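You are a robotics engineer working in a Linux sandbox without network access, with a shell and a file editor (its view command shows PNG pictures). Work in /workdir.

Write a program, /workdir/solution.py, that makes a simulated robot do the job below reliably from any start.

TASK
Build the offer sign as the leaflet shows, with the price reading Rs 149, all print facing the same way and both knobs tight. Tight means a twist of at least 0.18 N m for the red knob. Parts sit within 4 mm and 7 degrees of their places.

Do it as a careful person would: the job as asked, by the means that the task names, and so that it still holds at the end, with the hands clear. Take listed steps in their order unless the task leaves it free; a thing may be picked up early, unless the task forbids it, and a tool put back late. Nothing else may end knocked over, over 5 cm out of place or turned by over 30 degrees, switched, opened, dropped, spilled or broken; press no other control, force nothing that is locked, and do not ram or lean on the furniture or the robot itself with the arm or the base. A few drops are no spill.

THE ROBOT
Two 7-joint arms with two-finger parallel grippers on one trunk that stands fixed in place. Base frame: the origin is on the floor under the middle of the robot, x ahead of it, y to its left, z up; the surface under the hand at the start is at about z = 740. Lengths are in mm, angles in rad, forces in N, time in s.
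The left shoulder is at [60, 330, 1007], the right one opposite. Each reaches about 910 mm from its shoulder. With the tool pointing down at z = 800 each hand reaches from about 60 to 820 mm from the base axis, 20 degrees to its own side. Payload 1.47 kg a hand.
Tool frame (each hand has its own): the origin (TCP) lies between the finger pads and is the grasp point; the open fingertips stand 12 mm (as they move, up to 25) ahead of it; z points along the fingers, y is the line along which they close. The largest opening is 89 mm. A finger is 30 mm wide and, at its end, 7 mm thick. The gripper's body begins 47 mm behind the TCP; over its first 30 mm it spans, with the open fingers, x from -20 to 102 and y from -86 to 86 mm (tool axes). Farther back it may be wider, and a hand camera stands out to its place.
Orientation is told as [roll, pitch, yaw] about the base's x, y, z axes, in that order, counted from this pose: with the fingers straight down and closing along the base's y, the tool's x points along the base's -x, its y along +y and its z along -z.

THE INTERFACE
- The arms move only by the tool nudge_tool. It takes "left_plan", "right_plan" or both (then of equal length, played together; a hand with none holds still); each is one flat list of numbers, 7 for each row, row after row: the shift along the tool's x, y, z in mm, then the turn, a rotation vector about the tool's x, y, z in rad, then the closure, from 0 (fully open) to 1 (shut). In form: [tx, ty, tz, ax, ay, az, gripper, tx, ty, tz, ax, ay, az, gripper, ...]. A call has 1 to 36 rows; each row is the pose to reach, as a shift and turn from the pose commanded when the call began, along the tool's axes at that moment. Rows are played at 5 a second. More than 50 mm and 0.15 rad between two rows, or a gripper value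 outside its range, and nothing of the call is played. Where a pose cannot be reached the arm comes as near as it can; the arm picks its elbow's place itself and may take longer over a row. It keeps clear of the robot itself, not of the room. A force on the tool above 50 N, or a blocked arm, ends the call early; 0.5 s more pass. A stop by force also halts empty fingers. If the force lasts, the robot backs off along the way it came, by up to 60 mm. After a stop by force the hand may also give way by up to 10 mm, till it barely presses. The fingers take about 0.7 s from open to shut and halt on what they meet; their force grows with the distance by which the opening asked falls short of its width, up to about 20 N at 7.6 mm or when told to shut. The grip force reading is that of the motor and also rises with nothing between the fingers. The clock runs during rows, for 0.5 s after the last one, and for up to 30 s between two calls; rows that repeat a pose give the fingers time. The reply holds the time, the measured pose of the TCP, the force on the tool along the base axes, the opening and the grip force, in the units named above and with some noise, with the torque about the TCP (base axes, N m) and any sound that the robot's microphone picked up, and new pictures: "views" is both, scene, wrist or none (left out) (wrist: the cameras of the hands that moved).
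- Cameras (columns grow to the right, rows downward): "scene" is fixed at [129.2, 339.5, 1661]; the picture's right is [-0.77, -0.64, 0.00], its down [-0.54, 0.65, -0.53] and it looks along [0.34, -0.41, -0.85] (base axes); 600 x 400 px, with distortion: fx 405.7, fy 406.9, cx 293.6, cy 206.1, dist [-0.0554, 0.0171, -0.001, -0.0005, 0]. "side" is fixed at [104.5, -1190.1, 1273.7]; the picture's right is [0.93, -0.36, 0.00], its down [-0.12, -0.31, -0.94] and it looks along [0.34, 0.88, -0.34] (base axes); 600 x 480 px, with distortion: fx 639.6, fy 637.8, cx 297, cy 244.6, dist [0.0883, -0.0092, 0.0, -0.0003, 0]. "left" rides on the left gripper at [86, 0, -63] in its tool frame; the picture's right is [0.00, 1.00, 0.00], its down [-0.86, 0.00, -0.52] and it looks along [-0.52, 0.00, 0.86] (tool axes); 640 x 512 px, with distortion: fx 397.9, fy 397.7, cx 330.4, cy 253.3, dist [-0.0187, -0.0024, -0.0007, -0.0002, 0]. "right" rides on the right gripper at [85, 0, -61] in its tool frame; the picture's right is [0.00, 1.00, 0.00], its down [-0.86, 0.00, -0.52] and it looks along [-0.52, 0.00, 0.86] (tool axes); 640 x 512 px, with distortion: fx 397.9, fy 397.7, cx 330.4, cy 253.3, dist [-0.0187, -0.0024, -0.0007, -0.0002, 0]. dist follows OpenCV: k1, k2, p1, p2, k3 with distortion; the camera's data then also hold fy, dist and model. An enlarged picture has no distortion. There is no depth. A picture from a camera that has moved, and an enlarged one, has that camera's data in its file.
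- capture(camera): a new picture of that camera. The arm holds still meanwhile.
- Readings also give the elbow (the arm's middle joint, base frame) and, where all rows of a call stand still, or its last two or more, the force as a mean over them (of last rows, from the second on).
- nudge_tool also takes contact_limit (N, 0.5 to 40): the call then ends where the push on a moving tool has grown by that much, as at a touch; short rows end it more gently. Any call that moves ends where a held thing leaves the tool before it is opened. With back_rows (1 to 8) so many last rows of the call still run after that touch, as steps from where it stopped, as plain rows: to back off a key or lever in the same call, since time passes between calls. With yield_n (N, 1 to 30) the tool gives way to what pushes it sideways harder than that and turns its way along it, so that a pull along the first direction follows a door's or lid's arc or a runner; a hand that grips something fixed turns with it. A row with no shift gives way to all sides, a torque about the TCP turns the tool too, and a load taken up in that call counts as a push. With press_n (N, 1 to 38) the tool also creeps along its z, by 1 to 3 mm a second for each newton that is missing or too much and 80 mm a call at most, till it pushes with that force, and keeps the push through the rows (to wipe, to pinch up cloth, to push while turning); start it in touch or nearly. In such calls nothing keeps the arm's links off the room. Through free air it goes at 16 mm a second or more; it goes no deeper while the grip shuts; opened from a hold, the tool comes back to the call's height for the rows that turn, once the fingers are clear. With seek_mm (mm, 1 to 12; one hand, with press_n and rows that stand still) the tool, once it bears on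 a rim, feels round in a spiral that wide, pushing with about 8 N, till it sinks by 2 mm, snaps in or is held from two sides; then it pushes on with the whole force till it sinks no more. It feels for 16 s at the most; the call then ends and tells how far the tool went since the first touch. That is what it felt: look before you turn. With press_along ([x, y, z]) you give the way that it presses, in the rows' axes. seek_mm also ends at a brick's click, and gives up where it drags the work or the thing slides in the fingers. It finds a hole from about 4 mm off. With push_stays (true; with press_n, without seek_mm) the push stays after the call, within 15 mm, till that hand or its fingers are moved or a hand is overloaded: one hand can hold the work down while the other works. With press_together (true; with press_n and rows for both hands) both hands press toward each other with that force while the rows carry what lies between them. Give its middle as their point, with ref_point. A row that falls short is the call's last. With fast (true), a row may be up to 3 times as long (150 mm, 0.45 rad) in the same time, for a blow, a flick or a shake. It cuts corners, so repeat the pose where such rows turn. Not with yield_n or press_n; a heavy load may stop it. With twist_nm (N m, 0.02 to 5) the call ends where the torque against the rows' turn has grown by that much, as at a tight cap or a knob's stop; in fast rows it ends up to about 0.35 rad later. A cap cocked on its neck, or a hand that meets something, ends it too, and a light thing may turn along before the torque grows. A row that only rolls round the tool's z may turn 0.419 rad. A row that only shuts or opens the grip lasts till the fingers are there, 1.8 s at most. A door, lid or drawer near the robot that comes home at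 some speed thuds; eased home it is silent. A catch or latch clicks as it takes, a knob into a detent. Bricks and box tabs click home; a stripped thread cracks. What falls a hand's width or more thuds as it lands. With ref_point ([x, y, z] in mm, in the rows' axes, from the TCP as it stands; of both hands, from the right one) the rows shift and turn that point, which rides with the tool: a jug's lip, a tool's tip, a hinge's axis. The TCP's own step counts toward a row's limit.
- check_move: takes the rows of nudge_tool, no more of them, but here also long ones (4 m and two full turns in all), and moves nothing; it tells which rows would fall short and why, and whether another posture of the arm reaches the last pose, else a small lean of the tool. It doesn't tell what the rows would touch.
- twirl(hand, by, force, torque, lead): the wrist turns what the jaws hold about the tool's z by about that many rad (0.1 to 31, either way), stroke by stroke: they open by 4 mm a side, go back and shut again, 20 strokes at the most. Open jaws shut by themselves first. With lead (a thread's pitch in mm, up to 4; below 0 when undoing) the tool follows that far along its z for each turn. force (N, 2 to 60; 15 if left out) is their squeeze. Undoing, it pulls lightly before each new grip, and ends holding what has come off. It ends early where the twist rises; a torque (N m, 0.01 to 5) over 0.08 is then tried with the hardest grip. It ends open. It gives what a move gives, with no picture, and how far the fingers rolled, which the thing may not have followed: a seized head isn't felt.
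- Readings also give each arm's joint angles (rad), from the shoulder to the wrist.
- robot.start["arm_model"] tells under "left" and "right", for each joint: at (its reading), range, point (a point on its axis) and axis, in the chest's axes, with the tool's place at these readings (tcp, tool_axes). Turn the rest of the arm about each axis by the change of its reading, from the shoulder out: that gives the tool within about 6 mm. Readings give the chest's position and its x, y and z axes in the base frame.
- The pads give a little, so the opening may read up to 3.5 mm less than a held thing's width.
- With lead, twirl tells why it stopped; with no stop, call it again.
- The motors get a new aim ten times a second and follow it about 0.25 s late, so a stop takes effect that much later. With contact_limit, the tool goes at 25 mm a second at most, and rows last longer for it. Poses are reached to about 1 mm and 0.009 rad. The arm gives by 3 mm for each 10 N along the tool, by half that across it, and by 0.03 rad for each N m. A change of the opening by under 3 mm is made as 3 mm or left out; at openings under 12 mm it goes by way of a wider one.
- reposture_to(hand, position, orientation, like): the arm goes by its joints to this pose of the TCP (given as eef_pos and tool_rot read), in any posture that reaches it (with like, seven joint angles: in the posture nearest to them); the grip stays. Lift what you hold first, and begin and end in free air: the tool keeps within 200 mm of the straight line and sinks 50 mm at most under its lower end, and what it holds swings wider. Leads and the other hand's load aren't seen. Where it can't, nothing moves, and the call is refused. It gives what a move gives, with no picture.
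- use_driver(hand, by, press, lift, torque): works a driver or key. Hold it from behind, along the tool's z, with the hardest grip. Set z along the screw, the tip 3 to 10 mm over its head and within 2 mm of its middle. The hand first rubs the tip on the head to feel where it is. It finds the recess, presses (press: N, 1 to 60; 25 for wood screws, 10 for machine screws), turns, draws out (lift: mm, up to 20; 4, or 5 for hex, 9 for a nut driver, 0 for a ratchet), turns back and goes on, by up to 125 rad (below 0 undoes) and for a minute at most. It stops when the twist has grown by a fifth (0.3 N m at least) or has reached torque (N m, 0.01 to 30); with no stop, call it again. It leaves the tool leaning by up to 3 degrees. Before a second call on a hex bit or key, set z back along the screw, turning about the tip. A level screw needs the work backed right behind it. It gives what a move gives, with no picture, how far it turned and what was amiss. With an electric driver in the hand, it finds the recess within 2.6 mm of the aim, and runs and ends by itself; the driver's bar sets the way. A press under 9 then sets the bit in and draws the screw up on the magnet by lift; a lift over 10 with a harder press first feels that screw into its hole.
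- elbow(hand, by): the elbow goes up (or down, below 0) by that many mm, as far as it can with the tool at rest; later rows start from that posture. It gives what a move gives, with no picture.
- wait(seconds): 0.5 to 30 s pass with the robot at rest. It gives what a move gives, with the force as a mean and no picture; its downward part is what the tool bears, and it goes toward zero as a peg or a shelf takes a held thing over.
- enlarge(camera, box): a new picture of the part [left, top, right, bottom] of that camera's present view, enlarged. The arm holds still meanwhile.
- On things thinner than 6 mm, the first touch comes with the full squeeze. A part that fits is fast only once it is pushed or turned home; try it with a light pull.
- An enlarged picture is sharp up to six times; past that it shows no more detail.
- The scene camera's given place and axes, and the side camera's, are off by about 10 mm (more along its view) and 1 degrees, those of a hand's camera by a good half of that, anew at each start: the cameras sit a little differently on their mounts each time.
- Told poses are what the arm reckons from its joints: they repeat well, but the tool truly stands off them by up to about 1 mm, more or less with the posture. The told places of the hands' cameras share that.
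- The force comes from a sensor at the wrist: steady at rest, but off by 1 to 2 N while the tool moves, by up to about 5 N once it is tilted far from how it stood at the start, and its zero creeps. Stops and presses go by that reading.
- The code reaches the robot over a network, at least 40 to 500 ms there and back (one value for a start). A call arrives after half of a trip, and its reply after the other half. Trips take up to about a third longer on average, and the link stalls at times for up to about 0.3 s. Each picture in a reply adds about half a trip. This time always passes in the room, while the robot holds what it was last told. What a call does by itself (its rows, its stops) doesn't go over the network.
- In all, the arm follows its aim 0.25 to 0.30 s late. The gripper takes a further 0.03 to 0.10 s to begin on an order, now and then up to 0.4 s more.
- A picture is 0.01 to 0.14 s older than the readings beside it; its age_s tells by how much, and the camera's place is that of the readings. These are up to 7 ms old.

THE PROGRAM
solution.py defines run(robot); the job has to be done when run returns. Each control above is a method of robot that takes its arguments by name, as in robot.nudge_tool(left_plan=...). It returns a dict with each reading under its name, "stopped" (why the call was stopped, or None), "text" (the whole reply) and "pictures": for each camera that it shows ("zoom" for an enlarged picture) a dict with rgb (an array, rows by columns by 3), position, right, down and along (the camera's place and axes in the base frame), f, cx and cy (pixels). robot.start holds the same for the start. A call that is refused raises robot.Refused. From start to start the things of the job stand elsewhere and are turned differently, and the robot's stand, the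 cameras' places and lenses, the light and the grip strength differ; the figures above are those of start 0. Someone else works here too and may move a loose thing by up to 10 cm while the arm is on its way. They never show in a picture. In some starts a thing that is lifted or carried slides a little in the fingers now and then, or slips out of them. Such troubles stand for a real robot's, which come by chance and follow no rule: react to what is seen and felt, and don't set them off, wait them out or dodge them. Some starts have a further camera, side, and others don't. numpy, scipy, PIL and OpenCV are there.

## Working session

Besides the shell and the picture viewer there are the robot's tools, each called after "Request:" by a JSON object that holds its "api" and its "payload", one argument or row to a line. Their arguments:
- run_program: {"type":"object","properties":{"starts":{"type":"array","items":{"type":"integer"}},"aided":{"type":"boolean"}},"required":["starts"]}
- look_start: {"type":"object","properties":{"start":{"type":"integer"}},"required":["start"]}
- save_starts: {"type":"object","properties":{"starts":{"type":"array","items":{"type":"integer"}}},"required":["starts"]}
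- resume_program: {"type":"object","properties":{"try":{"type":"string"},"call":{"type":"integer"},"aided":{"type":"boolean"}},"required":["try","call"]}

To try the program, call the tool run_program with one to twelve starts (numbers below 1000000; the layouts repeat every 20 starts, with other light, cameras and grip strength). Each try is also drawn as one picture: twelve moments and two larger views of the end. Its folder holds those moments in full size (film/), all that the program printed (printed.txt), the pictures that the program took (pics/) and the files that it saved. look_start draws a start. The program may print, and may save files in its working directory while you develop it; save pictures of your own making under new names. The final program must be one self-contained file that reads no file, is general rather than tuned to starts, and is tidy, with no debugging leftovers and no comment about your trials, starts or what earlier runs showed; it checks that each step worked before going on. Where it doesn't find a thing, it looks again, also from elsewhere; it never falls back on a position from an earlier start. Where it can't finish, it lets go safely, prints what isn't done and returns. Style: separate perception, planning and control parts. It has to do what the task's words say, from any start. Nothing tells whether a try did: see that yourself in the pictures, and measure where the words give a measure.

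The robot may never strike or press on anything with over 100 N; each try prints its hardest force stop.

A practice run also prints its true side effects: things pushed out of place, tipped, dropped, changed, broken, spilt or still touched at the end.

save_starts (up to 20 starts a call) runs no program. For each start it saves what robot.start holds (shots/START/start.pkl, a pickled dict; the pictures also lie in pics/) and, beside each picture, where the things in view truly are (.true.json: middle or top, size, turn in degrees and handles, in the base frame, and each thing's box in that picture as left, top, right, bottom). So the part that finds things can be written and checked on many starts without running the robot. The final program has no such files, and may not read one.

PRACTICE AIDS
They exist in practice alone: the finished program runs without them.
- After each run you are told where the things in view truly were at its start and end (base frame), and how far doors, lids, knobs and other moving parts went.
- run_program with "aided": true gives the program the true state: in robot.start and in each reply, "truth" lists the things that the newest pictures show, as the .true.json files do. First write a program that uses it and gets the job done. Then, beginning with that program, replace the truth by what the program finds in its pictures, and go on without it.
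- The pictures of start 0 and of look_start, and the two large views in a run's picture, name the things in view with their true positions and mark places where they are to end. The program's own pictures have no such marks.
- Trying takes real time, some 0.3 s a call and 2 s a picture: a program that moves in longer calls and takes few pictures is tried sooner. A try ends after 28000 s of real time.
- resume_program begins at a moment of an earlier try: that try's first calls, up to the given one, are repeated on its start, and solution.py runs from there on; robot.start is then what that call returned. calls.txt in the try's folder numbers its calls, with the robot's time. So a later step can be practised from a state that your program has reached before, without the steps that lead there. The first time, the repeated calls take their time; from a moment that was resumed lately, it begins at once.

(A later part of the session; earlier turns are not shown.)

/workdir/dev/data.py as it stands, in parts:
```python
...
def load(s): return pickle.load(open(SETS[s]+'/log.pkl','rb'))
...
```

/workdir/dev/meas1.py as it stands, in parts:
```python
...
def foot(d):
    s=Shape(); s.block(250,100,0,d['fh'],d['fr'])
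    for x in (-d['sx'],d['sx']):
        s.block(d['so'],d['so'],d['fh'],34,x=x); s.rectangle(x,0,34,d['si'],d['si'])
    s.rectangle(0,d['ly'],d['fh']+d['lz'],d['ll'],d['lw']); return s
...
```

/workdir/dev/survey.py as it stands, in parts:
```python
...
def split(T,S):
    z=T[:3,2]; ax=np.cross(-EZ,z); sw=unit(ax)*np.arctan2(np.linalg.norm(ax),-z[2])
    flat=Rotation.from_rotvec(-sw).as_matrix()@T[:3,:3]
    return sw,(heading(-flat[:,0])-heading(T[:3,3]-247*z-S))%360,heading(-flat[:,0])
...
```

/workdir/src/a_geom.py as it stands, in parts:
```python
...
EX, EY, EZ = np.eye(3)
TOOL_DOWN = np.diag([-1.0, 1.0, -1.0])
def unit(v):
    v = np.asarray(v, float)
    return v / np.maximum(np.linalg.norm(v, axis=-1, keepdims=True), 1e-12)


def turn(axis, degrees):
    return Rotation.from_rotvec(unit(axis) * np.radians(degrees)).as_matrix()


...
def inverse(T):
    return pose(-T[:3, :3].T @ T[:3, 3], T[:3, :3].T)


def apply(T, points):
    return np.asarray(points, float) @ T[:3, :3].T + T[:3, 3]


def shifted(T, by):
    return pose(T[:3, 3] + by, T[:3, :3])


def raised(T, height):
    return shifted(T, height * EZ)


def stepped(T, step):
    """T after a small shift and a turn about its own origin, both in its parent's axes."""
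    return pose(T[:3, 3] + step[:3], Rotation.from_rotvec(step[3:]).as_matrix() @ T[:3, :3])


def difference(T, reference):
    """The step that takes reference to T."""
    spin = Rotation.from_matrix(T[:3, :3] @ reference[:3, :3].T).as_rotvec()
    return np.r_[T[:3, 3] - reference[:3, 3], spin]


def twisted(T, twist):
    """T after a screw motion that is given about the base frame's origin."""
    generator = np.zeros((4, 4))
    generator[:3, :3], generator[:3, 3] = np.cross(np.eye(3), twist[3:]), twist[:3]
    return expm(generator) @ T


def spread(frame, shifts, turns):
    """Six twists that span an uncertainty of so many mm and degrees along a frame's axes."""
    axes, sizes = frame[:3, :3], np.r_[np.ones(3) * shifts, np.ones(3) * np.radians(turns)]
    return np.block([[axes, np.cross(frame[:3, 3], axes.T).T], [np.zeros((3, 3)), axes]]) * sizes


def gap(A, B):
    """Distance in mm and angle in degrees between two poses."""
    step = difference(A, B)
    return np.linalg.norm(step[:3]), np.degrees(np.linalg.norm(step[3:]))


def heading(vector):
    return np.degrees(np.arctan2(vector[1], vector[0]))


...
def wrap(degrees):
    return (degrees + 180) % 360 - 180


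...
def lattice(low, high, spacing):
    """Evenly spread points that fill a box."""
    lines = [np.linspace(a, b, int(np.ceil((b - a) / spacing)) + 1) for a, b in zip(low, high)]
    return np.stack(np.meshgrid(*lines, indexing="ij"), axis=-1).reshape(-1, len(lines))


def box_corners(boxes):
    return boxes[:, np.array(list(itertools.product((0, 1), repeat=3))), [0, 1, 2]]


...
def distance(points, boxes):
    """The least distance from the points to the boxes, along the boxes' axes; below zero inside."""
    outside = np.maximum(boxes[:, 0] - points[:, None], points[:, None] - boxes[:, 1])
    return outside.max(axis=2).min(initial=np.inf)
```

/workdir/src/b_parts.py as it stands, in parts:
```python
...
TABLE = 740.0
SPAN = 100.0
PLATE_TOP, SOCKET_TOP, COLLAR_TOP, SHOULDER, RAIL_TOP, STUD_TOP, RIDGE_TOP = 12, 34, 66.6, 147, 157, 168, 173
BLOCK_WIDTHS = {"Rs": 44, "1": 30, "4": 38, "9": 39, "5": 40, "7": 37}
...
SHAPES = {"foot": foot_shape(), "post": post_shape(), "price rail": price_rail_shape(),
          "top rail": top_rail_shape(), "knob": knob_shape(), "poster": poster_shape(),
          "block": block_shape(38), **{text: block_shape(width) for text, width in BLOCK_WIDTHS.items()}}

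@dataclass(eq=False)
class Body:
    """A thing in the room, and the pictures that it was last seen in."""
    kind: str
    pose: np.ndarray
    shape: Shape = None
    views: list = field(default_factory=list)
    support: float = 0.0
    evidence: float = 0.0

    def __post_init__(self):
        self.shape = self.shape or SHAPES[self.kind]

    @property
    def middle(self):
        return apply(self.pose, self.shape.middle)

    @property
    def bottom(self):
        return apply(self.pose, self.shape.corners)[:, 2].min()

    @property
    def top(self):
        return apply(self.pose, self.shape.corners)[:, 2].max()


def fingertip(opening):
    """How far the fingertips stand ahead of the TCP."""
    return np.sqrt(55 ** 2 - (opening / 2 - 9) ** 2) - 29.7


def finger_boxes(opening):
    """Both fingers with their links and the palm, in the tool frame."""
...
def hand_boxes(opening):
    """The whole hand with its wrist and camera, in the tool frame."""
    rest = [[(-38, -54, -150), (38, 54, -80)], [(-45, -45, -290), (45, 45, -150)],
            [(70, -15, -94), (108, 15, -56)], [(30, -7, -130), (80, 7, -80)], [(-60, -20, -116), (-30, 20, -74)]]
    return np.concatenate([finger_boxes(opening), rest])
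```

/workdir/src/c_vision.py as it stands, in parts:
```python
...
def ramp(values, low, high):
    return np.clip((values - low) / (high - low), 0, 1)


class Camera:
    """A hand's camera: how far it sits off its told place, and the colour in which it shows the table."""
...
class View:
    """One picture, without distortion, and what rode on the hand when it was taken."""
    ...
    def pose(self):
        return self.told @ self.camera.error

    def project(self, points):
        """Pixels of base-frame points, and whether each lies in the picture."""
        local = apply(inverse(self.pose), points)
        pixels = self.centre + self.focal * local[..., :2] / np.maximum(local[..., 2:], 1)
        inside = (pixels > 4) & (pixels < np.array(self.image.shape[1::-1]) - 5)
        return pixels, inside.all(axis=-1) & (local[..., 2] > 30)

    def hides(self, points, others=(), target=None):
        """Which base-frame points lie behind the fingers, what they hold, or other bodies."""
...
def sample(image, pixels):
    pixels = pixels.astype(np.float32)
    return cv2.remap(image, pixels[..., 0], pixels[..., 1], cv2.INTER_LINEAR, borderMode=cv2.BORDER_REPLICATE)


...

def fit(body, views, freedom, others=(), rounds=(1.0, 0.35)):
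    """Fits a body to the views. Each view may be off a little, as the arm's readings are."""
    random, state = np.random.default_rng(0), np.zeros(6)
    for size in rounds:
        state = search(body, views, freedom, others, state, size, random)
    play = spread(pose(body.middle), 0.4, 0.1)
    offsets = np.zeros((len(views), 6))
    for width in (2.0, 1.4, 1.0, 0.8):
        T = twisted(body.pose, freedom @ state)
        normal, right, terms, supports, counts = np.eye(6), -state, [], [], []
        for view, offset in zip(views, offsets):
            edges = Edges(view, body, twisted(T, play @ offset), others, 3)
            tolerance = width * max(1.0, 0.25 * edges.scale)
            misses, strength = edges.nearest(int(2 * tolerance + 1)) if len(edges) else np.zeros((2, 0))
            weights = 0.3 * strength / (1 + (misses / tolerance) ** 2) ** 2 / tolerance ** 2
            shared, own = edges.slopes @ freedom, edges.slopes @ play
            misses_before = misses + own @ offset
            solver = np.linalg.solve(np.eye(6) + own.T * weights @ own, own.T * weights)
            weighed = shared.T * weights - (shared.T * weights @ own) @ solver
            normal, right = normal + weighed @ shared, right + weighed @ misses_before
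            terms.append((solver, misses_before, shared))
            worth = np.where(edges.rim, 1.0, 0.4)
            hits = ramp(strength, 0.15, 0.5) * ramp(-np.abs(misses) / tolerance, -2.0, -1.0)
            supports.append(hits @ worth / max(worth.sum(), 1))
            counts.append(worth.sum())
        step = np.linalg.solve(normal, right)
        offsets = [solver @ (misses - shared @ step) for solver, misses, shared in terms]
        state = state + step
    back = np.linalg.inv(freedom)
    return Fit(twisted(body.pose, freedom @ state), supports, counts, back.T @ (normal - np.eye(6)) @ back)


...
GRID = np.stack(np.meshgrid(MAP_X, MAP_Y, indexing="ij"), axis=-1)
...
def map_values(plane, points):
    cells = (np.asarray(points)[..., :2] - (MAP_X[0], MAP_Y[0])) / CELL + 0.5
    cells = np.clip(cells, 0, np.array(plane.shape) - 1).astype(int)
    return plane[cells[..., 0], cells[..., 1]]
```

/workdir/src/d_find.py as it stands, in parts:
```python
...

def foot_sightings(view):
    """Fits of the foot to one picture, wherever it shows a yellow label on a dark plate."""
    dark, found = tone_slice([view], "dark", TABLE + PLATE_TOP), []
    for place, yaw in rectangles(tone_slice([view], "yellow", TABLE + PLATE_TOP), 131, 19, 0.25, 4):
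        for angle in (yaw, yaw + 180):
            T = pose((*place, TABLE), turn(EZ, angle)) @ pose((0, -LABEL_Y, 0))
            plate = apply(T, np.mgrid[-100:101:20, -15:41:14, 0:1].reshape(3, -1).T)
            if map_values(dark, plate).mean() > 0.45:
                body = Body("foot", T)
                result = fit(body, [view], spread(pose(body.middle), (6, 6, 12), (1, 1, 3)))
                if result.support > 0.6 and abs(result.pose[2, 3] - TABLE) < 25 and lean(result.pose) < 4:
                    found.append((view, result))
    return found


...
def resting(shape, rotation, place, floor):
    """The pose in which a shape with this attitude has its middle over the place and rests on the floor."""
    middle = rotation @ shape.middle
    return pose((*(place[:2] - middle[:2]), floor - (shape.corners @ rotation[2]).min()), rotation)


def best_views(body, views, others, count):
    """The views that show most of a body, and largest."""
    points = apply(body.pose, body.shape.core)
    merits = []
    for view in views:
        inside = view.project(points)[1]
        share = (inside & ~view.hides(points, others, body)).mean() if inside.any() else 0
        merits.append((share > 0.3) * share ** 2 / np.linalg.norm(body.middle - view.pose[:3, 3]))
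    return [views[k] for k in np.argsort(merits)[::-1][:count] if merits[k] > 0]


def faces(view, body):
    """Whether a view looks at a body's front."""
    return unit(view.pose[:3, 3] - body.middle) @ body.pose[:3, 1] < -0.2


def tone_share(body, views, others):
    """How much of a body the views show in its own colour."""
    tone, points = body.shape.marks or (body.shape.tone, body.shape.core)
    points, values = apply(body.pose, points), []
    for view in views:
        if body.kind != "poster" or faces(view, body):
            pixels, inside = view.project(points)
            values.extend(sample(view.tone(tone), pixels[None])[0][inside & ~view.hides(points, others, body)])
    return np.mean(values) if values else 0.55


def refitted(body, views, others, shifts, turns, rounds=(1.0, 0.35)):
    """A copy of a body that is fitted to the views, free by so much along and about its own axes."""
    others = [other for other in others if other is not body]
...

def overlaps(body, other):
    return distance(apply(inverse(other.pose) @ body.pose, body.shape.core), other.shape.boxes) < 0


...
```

```bash
cd /workdir/src; python - <<'E'
s=open('c_vision.py').read()
a=s.index('@dataclass\nclass Fit'); b=s.index('def fit(')
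s=s[:a]+'''def faces(view, T):
    """Whether a view looks at the front of a part with this pose."""
    return unit(view.pose[:3, 3] - T[:3, 3]) @ T[:3, 1] < -0.2


def colour_match(body, T, views, others):
    """How well the views show a body's own colour where it would be, from 0 to 1."""
    tone, points = body.shape.marks or (body.shape.tone, body.shape.core)
    points, values = apply(T, points), []
    for view in views:
        if body.kind != "poster" or faces(view, T):
            pixels, inside = view.project(points)
            values.extend(sample(view.tone(tone), pixels[None])[0][inside & ~view.hides(points, others, body)])
    return ramp(np.mean(values), 0.2, 0.65) if values else 0.9


@dataclass
class Fit:
    """A pose; for each view the share and the count of its edge points; and how well the views fix it."""
    pose: np.ndarray
    shares: list
    counts: list
    colour: float
    information: np.ndarray

    @property
    def support(self):
        return self.colour * np.dot(self.shares, self.counts) / (sum(self.counts) + 10)

    @property
    def evidence(self):
        """Edge points borne out, less those that are missing."""
        return np.dot(self.colour * np.array(self.shares) - 0.45, self.counts)


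'''+s[b:]
s=s.replace('''    return Fit(twisted(body.pose, freedom @ state), supports, counts, back.T @ (normal - np.eye(6)) @ back)
''','''    T = twisted(body.pose, freedom @ state)
    return Fit(T, shares, counts, colour_match(body, T, views, others), back.T @ (normal - np.eye(6)) @ back)


def follow(body, views, others, frame, shifts, turns, wider=4):
    """Fits a body where it is thought to be, or further off if the pictures clearly say so."""
    near = fit(body, views, spread(frame, shifts, turns), others, (0.6,))
    shifts, turns = (np.where(np.greater_equal(sizes, 1), wider, 1) * sizes for sizes in (shifts, turns))
    far = fit(body, views, spread(frame, shifts, turns), others)
    return far if far.evidence > near.evidence + 0.03 * sum(near.counts) + 2 else near
''').replace("terms, supports, counts","terms, shares, counts").replace("supports.append","shares.append")
open('c_vision.py','w').write(s)

s=open('d_find.py').read()
a=s.index('def best_views'); b=s.index('def overlaps')
s=s[:a]+'''def best_views(body, views, others, count):
    """The views that show most of a body, and largest."""
    points, merits = apply(body.pose, body.shape.core), []
    for view in views:
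        inside = view.project(points)[1] & (body.kind != "poster" or faces(view, body.pose))
        share = (inside & ~view.hides(points, others, body)).mean() if inside.any() else 0
        merits.append((share > 0.3) * share ** 2 / np.linalg.norm(body.middle - view.pose[:3, 3]))
    return [views[k] for k in np.argsort(merits)[::-1][:count] if merits[k] > 0]


def best_guess(guesses, views, others):
    """Fits each guess roughly and the better ones closely, and returns the best that rests on something."""
    kind = guesses[0].kind
    views = max((best_views(guess, views, others, 4) for guess in guesses[:2]), key=len)
    if len(views) < 2:
        return None
    turns = np.array((12, 4, 4) if "rail" in kind else (3, 1, 5) if kind == "poster" else (10, 10, 10))
    for shifts, share, rounds, keep in ((5, 1, (1.0,), 3), (2, 0.4, (1.0, 0.35), 1)):
        fits = [(fit(guess, views, spread(guess.centred, shifts, share * turns), others, rounds), guess.shape)
                for guess in guesses]
        guesses = [Body(kind, result.pose, shape, views, result.support)
                   for result, shape in sorted(fits, key=lambda pair: -pair[0].evidence)]
        guesses = [guess for guess in guesses if guess.support > 0.3 and -4 < guess.bottom - TABLE < 30][:keep]
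        if guesses and kind == "block":
            guesses += [Body(kind, guesses[0].pose, SHAPES[text]) for text in ("1", "Rs")]
    return guesses[0] if guesses else None


'''+s[b:]
s=s.replace("spread(pose(body.middle), (6, 6, 12), (1, 1, 3))","spread(body.centred, (6, 6, 12), (1, 1, 3))")
s=s.replace('''def foot_sightings(view):''','''def foot_sightings(view, others=()):''').replace("(6, 6, 12), (1, 1, 3)))","(6, 6, 12), (1, 1, 3)), others)")
open('d_find.py','w').write(s)
s=open('b_parts.py').read()
s=s.replace('''    evidence: float = 0.0
''','''    read: bool = False
''').replace('''    @property
    def bottom(self):''','''    @property
    def centred(self):
        return pose(self.middle, self.pose[:3, :3])

    @property
    def bottom(self):''').replace('"""A thing in the room, and the pictures that it was last seen in."""','"""A thing in the room, the views that it was found in, and whether its front is known."""')
open('b_parts.py','w').write(s)
E
cat > e_plan.py <<'E'
from d_find import *

# =============================================================================
# Planning: reach, clearance and routes
# =============================================================================

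OPEN = 88.7
ROW_SHIFT, ROW_TURN = 48, 0.145


def tool_axes(yaw, pitch=0):
    return turn(EZ, yaw) @ turn(EY, pitch) @ TOOL_DOWN


def attitude(T):
    """A tool's lean from straight down as a rotation vector, and its yaw."""
    axis = np.cross(-EZ, T[:3, 2])
    swing = unit(axis) * np.arctan2(np.linalg.norm(axis), -T[2, 2])
    return swing, heading(-Rotation.from_rotvec(-swing).apply(T[:3, 0]))


def between(start, end, shift=ROW_SHIFT, angle=ROW_TURN):
    """Rows from one pose straight to another."""
    step = difference(end, start)
    count = int(np.ceil(max(np.linalg.norm(step[:3]) / shift, np.linalg.norm(step[3:]) / angle, 1)))
    return [stepped(start, step * k / count) for k in range(1, count + 1)]


class Reach:
    """What one arm can reach, reckoned from where its wrist has to be."""

    def __init__(self, shoulder):
        self.shoulder = shoulder

    def wrist(self, T):
        return T[:3, 3] - 246.7 * T[:3, 2] - self.shoulder

    def stretch(self, T):
        wrist, along = self.wrist(T), T[:3, 2]
        return np.linalg.norm(wrist - 76 * unit(wrist - along * (wrist @ along)))

    def twist(self, T):
        """The tool's yaw against the arm, from 0 to 360 degrees; the last joint's stop lies at both ends."""
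        return (attitude(T)[1] - heading(self.wrist(T))) % 360

    def strain(self, T):
        """0 for an easy pose, 1 or more for one out of reach."""
        return max(0, (self.stretch(T) - 560) / 80, (abs(self.twist(T) - 180) - 110) / 45,
                   (240 - np.linalg.norm(self.wrist(T)[:2])) / 90)

    def drawn_in(self, T):
        inward = unit(-self.wrist(T) * (1, 1, 0))
        while self.stretch(T) > 630 and self.wrist(T) @ inward < 0:
            T = shifted(T, 5 * inward)
        return T


def clearance(T, opening, obstacles, load=None, floor=TABLE):
    """The room round a hand and its load, which is a shape and its pose in the tool frame; 40 mm at most."""
    least = 40
    for frame, boxes in [(T, hand_boxes(opening))] + ([(T @ load[1], load[0].boxes)] if load else []):
        corners = apply(frame, box_corners(boxes).reshape(-1, 3))
        near = obstacles[((obstacles > corners.min(axis=0) - 40) & (obstacles < corners.max(axis=0) + 40)).all(axis=1)]
        least = min(least, distance(apply(inverse(frame), near), boxes), corners[:, 2].min() - floor)
    return least


def route(reach, start, twist, goal, opening, obstacles, load):
    """Rows through free air to a goal, over or round what is in the way, or None."""
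    (swing, yaw), (last_swing, last_yaw) = attitude(start), attitude(goal)
    sweep = reach.twist(goal) - twist - wrap(reach.twist(start) - twist)
    sweep += wrap(last_yaw - yaw - sweep)
    angle = np.radians(abs(sweep)) + np.linalg.norm(last_swing - swing)

    def at(position, share):
        lean_now = Rotation.from_rotvec(swing + share * (last_swing - swing)).as_matrix()
        return pose(position, lean_now @ tool_axes(yaw + share * sweep))

    def rows(stops, fineness):
        for (a, done), (b, share) in zip(stops, stops[1:]):
            count = int(np.ceil(fineness * max(np.linalg.norm(b - a) / ROW_SHIFT, (share - done) * angle / ROW_TURN)))
            yield from (at(a + (b - a) * k / count, done + (share - done) * k / count) for k in range(1, count + 1))
            if count and share in (0, 1):
                yield at(b, share)

    def room(T):
        return clearance(T, opening, obstacles, load, TABLE + 35)

    ends = [(T[:3, 3], room(T)) for T in (start, goal)]

    def passable(T):
        needed = min(20, *(least - 2 + 0.25 * np.linalg.norm(T[:3, 3] - place) for place, least in ends))
        return reach.stretch(T) < 644 and room(T) > needed

    first, last = start[:3, 3], goal[:3, 3]
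    ways = [[(first, 0), (last, 1)]]
    for height in np.arange(max(first[2], last[2]), 1200, 35):
        for bend in (0, -130, 130):
            places = (first, 0), ((first + last) / 2 + bend * EX, 0.5), (last, 1)
            high = [(reach.drawn_in(at((*place[:2], height), share))[:3, 3], share) for place, share in places]
            ways.append([(first, 0), *high, (last, 1)])
    return next((list(rows(way, 1)) for way in ways if all(map(passable, rows(way, 2)))), None)


def looking_at(target, yaw, elevation, distance_to):
    """The tool pose from which a hand's camera has the target in the middle of its picture."""
    axes = tool_axes(yaw, elevation - 58.9)
    return pose(target - axes @ ((86, 0, -62) + distance_to * np.array([-0.517, 0, 0.856])), axes)


def viewpoint(reach, target, yaw, elevation, distance_to, obstacles, load=None, leeway=75):
    """A pose to look from that is as near the wish as reach and room allow, or None."""
    options = []
    for aside, tilt, further in itertools.product(range(-leeway, leeway + 1, 15), (0, -10, 10, -20), (0, 50, 110)):
        wish = looking_at(target, yaw + aside, elevation + tilt, distance_to + further)
        T = reach.drawn_in(wish)
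        off, strain = gap(T, wish)[0] / distance_to, reach.strain(T)
        if strain < 0.9 and off < 0.3 and elevation + tilt > 30:
            options.append((abs(aside) / 30 + abs(tilt) / 12 + further / 70 + 6 * off + strain ** 2, T))
    options.sort(key=lambda option: option[0])
    return next((T for _, T in options if clearance(T, OPEN, obstacles, load, TABLE + 30) > 25), None)


# =============================================================================
# Planning: grasps
# =============================================================================

STANDOFF = 55
PAD = lattice((-13.5, 0, -22.5), (13.5, 0, -1.5), 3)


@dataclass
class Handling:
    """How a kind of part is held, and how it goes in."""
    width: float        # between the fingers
    opening: float      # to come and go with
    spots: list         # where the middle of the pads may be, as (x, z)
    floor: float        # the fingers stay above this z
    pitches: tuple
    entry: float        # how far above its seat it meets its hole
    clear: float        # how far above its seat it is clear of everything
    capture: float      # how far off it still finds its hole


BLOCK = Handling(20, 44, [(0, 53)], 25, (0, 15, 30, 45), 10, 78, 1.3)
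HANDLING = {
    "post": Handling(12, 40, [(0, 112), (0, 88)], 62, (0, 20, 45), 22, 36, 2.0),
    "price rail": Handling(26, 46, [(25, 15), (-25, 15), (0, 15), (45, 15), (-45, 15)], 3, (0, 15, 30), 80.4, 114, 1.6),
    "top rail": Handling(10, 30, [(0, 24), (30, 24), (-30, 24)], 12, (0, 15, 30), 21, 34, 1.8),
    "knob": Handling(26.7, 45, [(0, 19)], 7, (0,), 4.8, 18, 1.5),
    "poster": Handling(1.2, 24, [(0, 60), (-30, 60), (30, 60)], 35, (0, 15, 30), 16, 30, 1.5),
    **dict.fromkeys(["block", *BLOCK_WIDTHS], BLOCK),
}


@dataclass(eq=False)
class Grasp:
    tool: np.ndarray    # in the part's frame
    width: float
    opening: float
    cost: float


def approach(T):
    """The most downward way in which open fingers can pass a part."""
    return unit(T[2, 1] * T[:3, 1] - EZ)


def standoff(T, by=STANDOFF):
    return shifted(T, -by * approach(T))


def grasp_at(part, spot, axes, width, opening, cost, floor=-np.inf):
    """A grasp with the pads on a spot, drawn back until the fingers clear the ground; None if too little is held."""
    tool = pose(spot + (12 - fingertip(width)) * axes[:, 2], axes)
    corners = box_corners(finger_boxes(opening)).reshape(-1, 3) + (0, 0, fingertip(width) - fingertip(opening))
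    for _ in range(30):
        if apply(tool, corners)[:, 2].min() > floor - 0.1 and apply(part.pose @ tool, corners)[:, 2].min() > part.bottom + 2.4:
            break
        tool = shifted(tool, -axes[:, 2])
    pads = apply(tool, PAD + (0, 0, fingertip(width)))[:, None]
    area = 9 * ((pads > part.shape.boxes[:, 0]) & (pads < part.shape.boxes[:, 1])).all(axis=2).any(axis=1).sum()
    return Grasp(tool, width, opening, cost + 300 / area) if area >= 60 else None


def fitting_grasps(part):
    """The grasps with which a part can be put into the sign."""
    way = HANDLING[part.kind]
    yaws = np.arange(0, 360, 360 / max(2, part.shape.symmetry))
    pitches = sorted({sign * pitch for pitch in way.pitches for sign in (1, -1)})
    for (rank, (x, z)), yaw, pitch in itertools.product(enumerate(way.spots), yaws, pitches):
        axes = tool_axes(yaw, pitch)
        if (part.pose[:3, :3] @ axes)[2, 2] < -np.cos(np.radians(53)):
            yield grasp_at(part, np.array([x, 0, z]), axes, way.width, way.opening, 0.3 * rank + abs(pitch) / 10, way.floor)


def passing_grasps(part):
    """Grasps with level fingers, by which a part can be lifted however it lies."""
    rotation = part.pose[:3, :3]
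    across = [rotation @ turn(EZ, 36 * k) @ EY for k in range(5)] if part.kind == "knob" else rotation.T
    for axis, sign, pitch, offset in itertools.product(across, (90, -90), (0, 22, -22, 45, -45), (0, 35, -35)):
        if abs(axis[2]) < 0.72 and (offset == 0 or "rail" in part.kind):
            axes = rotation.T @ tool_axes(heading(axis) + sign, pitch)
            extent = part.shape.corners @ axes[:, 1]
            width, spot = np.ptp(extent), part.shape.middle + offset * EX
            if width < 56:
                spot = spot + axes[:, 1] * ((extent.max() + extent.min()) / 2 - spot @ axes[:, 1])
                yield grasp_at(part, spot, axes, width, width + 18, abs(pitch) / 20 + abs(offset) / 30)


def pose_cost(reach, T, opening, obstacles, rise):
    """How awkward a pose and the one above it are; infinite if they can't be taken."""
    strain = max(reach.strain(T), reach.strain(standoff(T, rise)))
    room = clearance(T, opening, obstacles) if strain < 1 else 0
    if room < 1 or clearance(standoff(T, 30), opening, obstacles) < 1:
        return np.inf
    return 3 * strain ** 4 + 4 * ramp(-room, -8, -1)


def pick_options(reach, part, grasps, obstacles):
    """The grasps that a hand can take, with their costs, the best first."""
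    options = [(grasp.cost + pose_cost(reach, part.pose @ grasp.tool, grasp.opening, obstacles, STANDOFF), grasp)
               for grasp in grasps if grasp]
    return sorted((option for option in options if option[0] < np.inf), key=lambda option: option[0])


def plan_fitting(reach, part, goal, obstacles):
    """The cost, grasp and turn about the seat's axis of the best way to fit a part, or None."""
    best = None
    for cost, grasp in pick_options(reach, part, fitting_grasps(part), obstacles):
        if best and cost > best[0]:
            break
        for yaw in np.arange(0, 360, 360 / part.shape.symmetry):
            T = goal @ pose(rotation=turn(EZ, yaw)) @ grasp.tool
            total = cost + pose_cost(reach, T, grasp.opening, obstacles, HANDLING[part.kind].clear)
            if total < (best[0] if best else np.inf):
                best = total, grasp, yaw
    return best


def righted(rotation, tool):
    """The most upright attitude in which a hand can set down a part that it holds with these tool axes."""
    held = rotation @ tool
    options = [Rotation.align_vectors([EZ], [rotation[:, 2]])[0].as_matrix(), np.eye(3)]
    options += [turn(held[:, 1], angle) for angle in (90, -90)]
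    options += [turn(held[:, 0], angle) for angle in (45, -45)]
    options = [option @ rotation for option in options if (option @ held)[2, 2] < -np.cos(np.radians(53))]
    return max(options, key=lambda option: option[2, 2], default=rotation)


def set_down_poses(reach, part, grasp, room, obstacles):
    """Poses on the bare table at which a held part can be let go, the nearest first."""
    rotation = righted(part.pose[:3, :3], grasp.tool[:3, :3])
    places, rooms = GRID[::8, ::8].reshape(-1, 2), room[::8, ::8].ravel()
    order = np.argsort(np.linalg.norm(places - part.middle[:2], axis=1) - 3 * np.minimum(rooms, 70))
    fingers = apply(grasp.tool, box_corners(finger_boxes(grasp.opening)).reshape(-1, 3))
    for place in places[order][rooms[order] > 35][:150]:
        for yaw in range(0, 360, 30):
            T = resting(part.shape, turn(EZ, yaw) @ rotation, place, TABLE)
            T = raised(T, max(0.5, TABLE + 2.5 - apply(T, fingers)[:, 2].min()))
            if (map_values(room, apply(T, part.shape.core)).min() > 30
                    and pose_cost(reach, T @ grasp.tool, grasp.opening, obstacles, STANDOFF) < 1.5):
                yield T


# =============================================================================
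# Planning: drawing the foot near
# =============================================================================

AXLE = 60


def sockets(foot):
    return apply(foot, [(-SPAN, 0, 0), (SPAN, 0, 0)])


def workable(foot, reaches, clutter, limit):
    """Whether both hands reach both sockets, with room to work."""
    far = max(np.linalg.norm((place - reach.shoulder)[:2]) for place in sockets(foot) for reach in reaches)
    return far < limit and all(clearance(foot @ pose((x, 0, height), tool_axes(yaw)), 45, clutter) > 10
                               for x, height in ((-60, 140), (60, 140), (-108, 190), (108, 190)) for yaw in (0, 180))


def trailed(foot, end, first, run, second):
    """The foot's poses when it is led by one socket: it swings about a point near its other end like a trailer."""
    axle = pose((-end * AXLE, 0, 0))
    poses = [foot @ axle]
    for step in (pose(rotation=turn(EZ, first)), pose((run, 0, 0)), pose(rotation=turn(EZ, second))):
        poses += between(poses[-1], poses[-1] @ step, 10, 0.06)
    return [T @ inverse(axle) for T in poses]


def drag_options(foot, end, room, reaches):
    """Swing, run and swing that keep the foot on the bare table, with costs that favour an easy reach."""
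    swings, runs = np.arange(-96, 97, 6), np.arange(-220, 221, 10)
    first, run, second = np.meshgrid(swings, runs, swings, indexing="ij")
    way = np.exp(1j * np.radians(heading(foot[:3, 0]) + first))
    axle = complex(*apply(foot, (-end * AXLE, 0, 0))[:2]) + run * way
    way = way * np.exp(1j * np.radians(second))
    rim = lattice((-125, -50), (125, 50), 25)
    rim = rim[(np.abs(rim) == (125, 50)).any(axis=1)] @ (1, 1j) + end * AXLE
    spots = axle[..., None] + way[..., None] * rim
    margin = map_values(room, np.stack([spots.real, spots.imag], axis=-1)).min(axis=-1)
    i, j = len(swings) // 2, len(runs) // 2
    free = margin >= min(8, margin[i, j, i])

    def unbroken(passable, middle, axis):
        halves = np.split(passable, [middle], axis)
        before = np.flip(np.logical_and.accumulate(np.flip(halves[0], axis), axis), axis)
        return np.concatenate([before, np.logical_and.accumulate(halves[1], axis)], axis)

    free = unbroken(free[:, j:j + 1, i:i + 1], i, 0) & unbroken(free[:, :, i:i + 1], j, 1) & unbroken(free, i, 2)
    far = np.max([np.abs(axle + way * (end * AXLE + x) - complex(*reach.shoulder[:2]))
                  for x in (-SPAN, SPAN) for reach in reaches], axis=0)
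    cost = 6 * np.maximum(far, 660) + 1.5 * (np.abs(first) + np.abs(second)) + 0.5 * np.abs(run) - 6 * np.minimum(margin, 25)
    return [(value, end, *moves) for value, *moves in zip(cost[free], first[free], run[free], second[free])]


def plan_drag(foot, reaches, room, obstacles, clutter):
    """The hand, its grasp on a socket and the foot's poses that bring the foot within easy reach, or None."""
    options = sorted(option for end in (1, -1) for option in drag_options(foot, end, room, reaches.values()))
    for _, end, *moves in options[:3000]:
        poses = trailed(foot, end, *moves)
        if not workable(poses[-1], reaches.values(), clutter, np.inf):
            continue
        for yaw, (hand, reach) in itertools.product((0, 180, 90, 270), reaches.items()):
            grasp = Grasp(pose((end * SPAN, 0, PLATE_TOP + 4 + fingertip(22.8)), tool_axes(yaw)), 22.8, 45, 0)
            tools = [T @ grasp.tool for T in [*poses[::3], poses[-1]]]
            if (np.ptp([reach.twist(T) for T in tools]) < 200
                    and all(pose_cost(reach, T, grasp.opening, obstacles, STANDOFF) < 2.5 for T in tools)):
                return hand, grasp, poses
    return None
E
cat > f_control.py <<'E'
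from e_plan import *

# =============================================================================
# Control: one arm
# =============================================================================


class Setback(Exception):
    """A step didn't go as planned."""


class Arm:
    """One arm with its gripper and camera, and the part that it holds."""

    def __init__(self, robot, hand, readings):
        self.robot, self.hand, self.readings = robot, hand, readings
        self.side = 1 if hand == "left" else -1
        shoulder = np.array(readings["arm_model"][hand]["point"][0]) @ np.array(readings["chest axes"])
        self.reach = Reach(readings["chest position"] + shoulder)
        self.camera = Camera()
        self.aim, self.closure = self.tool, 0.0
        self.load, self.grip = None, None

    def reading(self, name):
        return np.array(self.readings[f"{self.hand}_{name}"])

    @property
    def tool(self):
        return pose(self.reading("eef_pos"), Rotation.from_euler("xyz", self.reading("tool_rot")).as_matrix() @ TOOL_DOWN)

    @property
    def opening(self):
        return float(np.clip(self.reading("gripper_width"), 0, OPEN))

    @property
    def twist(self):
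        return 180 + self.side * np.degrees(self.reading("joint angles")[6])

    @property
    def cargo(self):
        return self.load and (self.load.shape, self.grip)

    def call(self, control, **arguments):
        reply = getattr(self.robot, control)(**arguments)
        self.readings.update(reply)
        return reply

    def play(self, poses, closures=None, **options):
        """Plays poses as rows, and returns why the arm stopped early, or None."""
        closures = closures or [self.closure] * len(poses)
        for first in range(0, len(poses), 18):
            batch = list(zip(poses, closures))[first:first + 18]
            rows = [np.r_[difference(inverse(self.aim) @ T, np.eye(4)), closure] for T, closure in batch]
            reply = self.call("nudge_tool", **{f"{self.hand}_plan": np.ravel(rows).tolist()}, **options)
            self.aim, self.closure = batch[-1]
            stopped = reply["stopped"] or ("out of reach" if "out of reach" in reply["text"] else None)
            if stopped:
                self.aim = self.tool
            if self.load:
                self.load.pose = self.tool @ self.grip
            if stopped:
                return stopped
        return None

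    def line(self, goal, step=ROW_SHIFT, **options):
        return self.play([*between(self.aim, goal, step), goal], **options)

    def glide(self, poses):
        """Plays poses through free air, and learns how the arm comes to rest off its aim."""
        stopped = self.play(poses)
        if stopped:
            raise Setback(f"the {self.hand} arm stopped: {stopped}")
        self.aim = stepped(self.aim, 0.4 * difference(self.tool, self.aim))

    def shift_to(self, goal, step=ROW_SHIFT):
        self.glide([*between(self.aim, goal, step), goal])

    def travel(self, goal, obstacles, opening=None):
        """Goes to a pose by a clear route; empty fingers take the opening on the way."""
        if self.load or opening is None:
            opening = self.opening
        poses = route(self.reach, self.aim, self.twist, goal, max(opening, self.opening), obstacles, self.cargo)
        if poses is None:
            raise Setback(f"there is no clear way for the {self.hand} hand")
        if not self.load:
            self.closure = 1 - opening / OPEN
        self.glide(poses or [goal])

    def set_fingers(self, opening):
        self.play([self.aim], [1 - opening / OPEN])

    def hold(self, part, grip):
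        self.load, self.grip = part, grip

    def let_go(self, opening):
        self.load = None
        self.set_fingers(opening)

    def wrench(self):
        """The mean force and torque on the resting tool."""
        self.call("wait", seconds=0.5)
        return np.r_[self.reading("wrist_force"), self.reading("wrist_torque")]

    def look(self):
        picture = self.robot.capture(camera=self.hand)["pictures"][self.hand]
        return View(picture, self.camera, self.tool, self.opening, self.load and (self.load, self.load.pose))

    def raise_elbow(self):
        self.call("elbow", hand=self.hand, by=150)
        self.aim = self.tool

    @property
    def contorted(self):
        return np.abs(self.reading("joint angles")[[2, 4]]).max() > 1.3

    def unwind(self):
        """Takes the plain elbow-up posture at the present pose."""
        joints = self.reading("joint angles")
        like = [-np.radians(heading(self.reach.wrist(self.tool))), 0, 0, joints[3], 0, 1.4, joints[6]]
        try:
            self.call("reposture_to", hand=self.hand, position=self.reading("eef_pos").tolist(),
                      orientation=self.reading("tool_rot").tolist(), like=[float(angle) for angle in like])
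        except self.robot.Refused:
            self.raise_elbow()
        self.aim = self.tool
E
```

```text
(no output)
```

Request:
{"api": "run_program", "payload": {
  "starts": [0,5]
}}

```text
start 0: the program ran to its end; ended at 196 s after 92 calls; force stops 0; side effects: sign rail is still touched; picture: runs/020_start0/film.png
truly, at the start (base frame, mm): sign foot middle [439.0, -47.0, 757.0], turned -147.0 degrees; sign post middle [369.0, 179.0, 824.0], turned -88.0 degrees; sign post middle [439.0, 182.0, 824.0], turned -88.0 degrees; red price rail middle [536.0, 315.0, 761.0], turned -170.0 degrees; rupee price block middle [426.0, -318.0, 781.0], turned -89.0 degrees; one price block middle [499.0, -242.0, 781.0], turned -89.0 degrees; four price block middle [502.0, -386.0, 781.0], turned -89.0 degrees; nine price block middle [424.0, -243.0, 781.0], turned -89.0 degrees; black top rail middle [436.0, 252.0, 768.0], turned 2.0 degrees; offer poster middle [573.0, -313.0, 781.0], turned -89.0 degrees; red knob middle [368.0, -276.0, 754.0], turned 91.0 degrees; red knob middle [369.0, -356.0, 754.0], turned 91.0 degrees; seven price block middle [427.0, -390.0, 781.0], turned -89.0 degrees; five price block middle [501.0, -314.0, 781.0], turned -89.0 degrees; price block tray middle [466.0, -314.0, 752.0], turned -89.0 degrees; sign frame tray middle [435.0, 257.0, 754.0], turned -88.0 degrees
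truly, at the end (base frame, mm): sign foot middle [439.0, -47.0, 757.0], turned -147.0 degrees; sign post middle [355.0, -101.0, 830.0], turned -147.0 degrees; sign post middle [522.0, 8.0, 830.0], turned -148.0 degrees; red price rail middle [345.0, -74.0, 992.0], turned 16.0 degrees; rupee price block middle [426.0, -318.0, 781.0], turned -89.0 degrees; one price block middle [499.0, -242.0, 781.0], turned -89.0 degrees; four price block middle [502.0, -386.0, 781.0], turned -89.0 degrees; nine price block middle [424.0, -243.0, 781.0], turned -89.0 degrees; black top rail middle [436.0, 251.0, 768.0], turned 2.0 degrees; offer poster middle [573.0, -313.0, 781.0], turned -89.0 degrees; red knob middle [368.0, -276.0, 754.0], turned 91.0 degrees; red knob middle [369.0, -356.0, 754.0], turned 91.0 degrees; seven price block middle [427.0, -390.0, 781.0], turned -89.0 degrees; five price block middle [501.0, -314.0, 781.0], turned -89.0 degrees; price block tray middle [466.0, -314.0, 752.0], turned -89.0 degrees; sign frame tray middle [436.0, 256.0, 754.0], turned -88.0 degrees
194s insert !! the sign has moved
196s set_down !! there is no room for the price rail
Not done: there is no room for the price rail.
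sim 196s cpu 30s calls 92

start 5: the program ran to its end; ended at 386 s after 189 calls; force stops 0; side effects: sign four is still touched; picture: runs/020_start5/film.png
truly, at the start (base frame, mm): sign foot middle [416.0, -34.0, 757.0], turned 86.0 degrees; sign post middle [363.0, 196.0, 824.0], turned -103.0 degrees; sign post middle [431.0, 181.0, 824.0], turned -103.0 degrees; red price rail middle [508.0, 295.0, 763.0], turned 168.0 degrees; rupee price block middle [451.0, -309.0, 781.0], turned -96.0 degrees; one price block middle [534.0, -243.0, 781.0], turned -96.0 degrees; four price block middle [495.0, -484.0, 750.0], turned 158.0 degrees; nine price block middle [459.0, -235.0, 781.0], turned -96.0 degrees; black top rail middle [447.0, 249.0, 768.0], turned -13.0 degrees; offer poster middle [599.0, -323.0, 781.0], turned -96.0 degrees; red knob middle [399.0, -260.0, 754.0], turned 84.0 degrees; red knob middle [390.0, -339.0, 754.0], turned 84.0 degrees; seven price block middle [443.0, -381.0, 781.0], turned -96.0 degrees; sign frame tray middle [448.0, 254.0, 754.0], turned -103.0 degrees; five price block middle [526.0, -315.0, 781.0], turned -96.0 degrees; price block tray middle [491.0, -311.0, 752.0], turned -96.0 degrees
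truly, at the end (base frame, mm): sign foot middle [416.0, -34.0, 757.0], turned 86.0 degrees; sign post middle [423.0, 66.0, 830.0], turned -94.0 degrees; sign post middle [409.0, -134.0, 830.0], turned 176.0 degrees; red price rail middle [416.0, -35.0, 815.0], turned 86.0 degrees; rupee price block middle [413.0, -94.0, 846.0], turned 86.0 degrees; one price block middle [415.0, -54.0, 846.0], turned 86.0 degrees; four price block middle [579.0, -520.0, 818.0], turned -172.0 degrees; nine price block middle [459.0, -235.0, 781.0], turned -96.0 degrees; black top rail middle [447.0, 249.0, 768.0], turned -13.0 degrees; offer poster middle [599.0, -323.0, 781.0], turned -96.0 degrees; red knob middle [399.0, -260.0, 754.0], turned 84.0 degrees; red knob middle [390.0, -339.0, 754.0], turned 84.0 degrees; seven price block middle [443.0, -381.0, 781.0], turned -96.0 degrees; five price block middle [526.0, -315.0, 781.0], turned -96.0 degrees; price block tray middle [491.0, -311.0, 752.0], turned -96.0 degrees; red dishcloth middle [817.0, -402.0, 760.0], its own corners [[774.0, -336.0, 741.0], [755.0, -466.0, 760.0], [794.0, -453.0, 774.0], [911.0, -379.0, 741.0]], 28% lying open
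352s set_down !! the 4 doesn't show in the fingers
356s set_down !! the 4 doesn't show in the fingers
359s set_down !! the 4 doesn't show in the fingers
363s set_down !! the 4 doesn't show in the fingers
367s set_down !! the 4 doesn't show in the fingers
370s set_down !! the 4 doesn't show in the fingers
374s set_down !! the 4 doesn't show in the fingers
378s set_down !! the 4 doesn't show in the fingers
381s set_down !! the 4 doesn't show in the fingers
385s set_down !! the 4 doesn't show in the fingers
Not done: the 4 doesn't show in the fingers.
sim 385s cpu 43s calls 189
```

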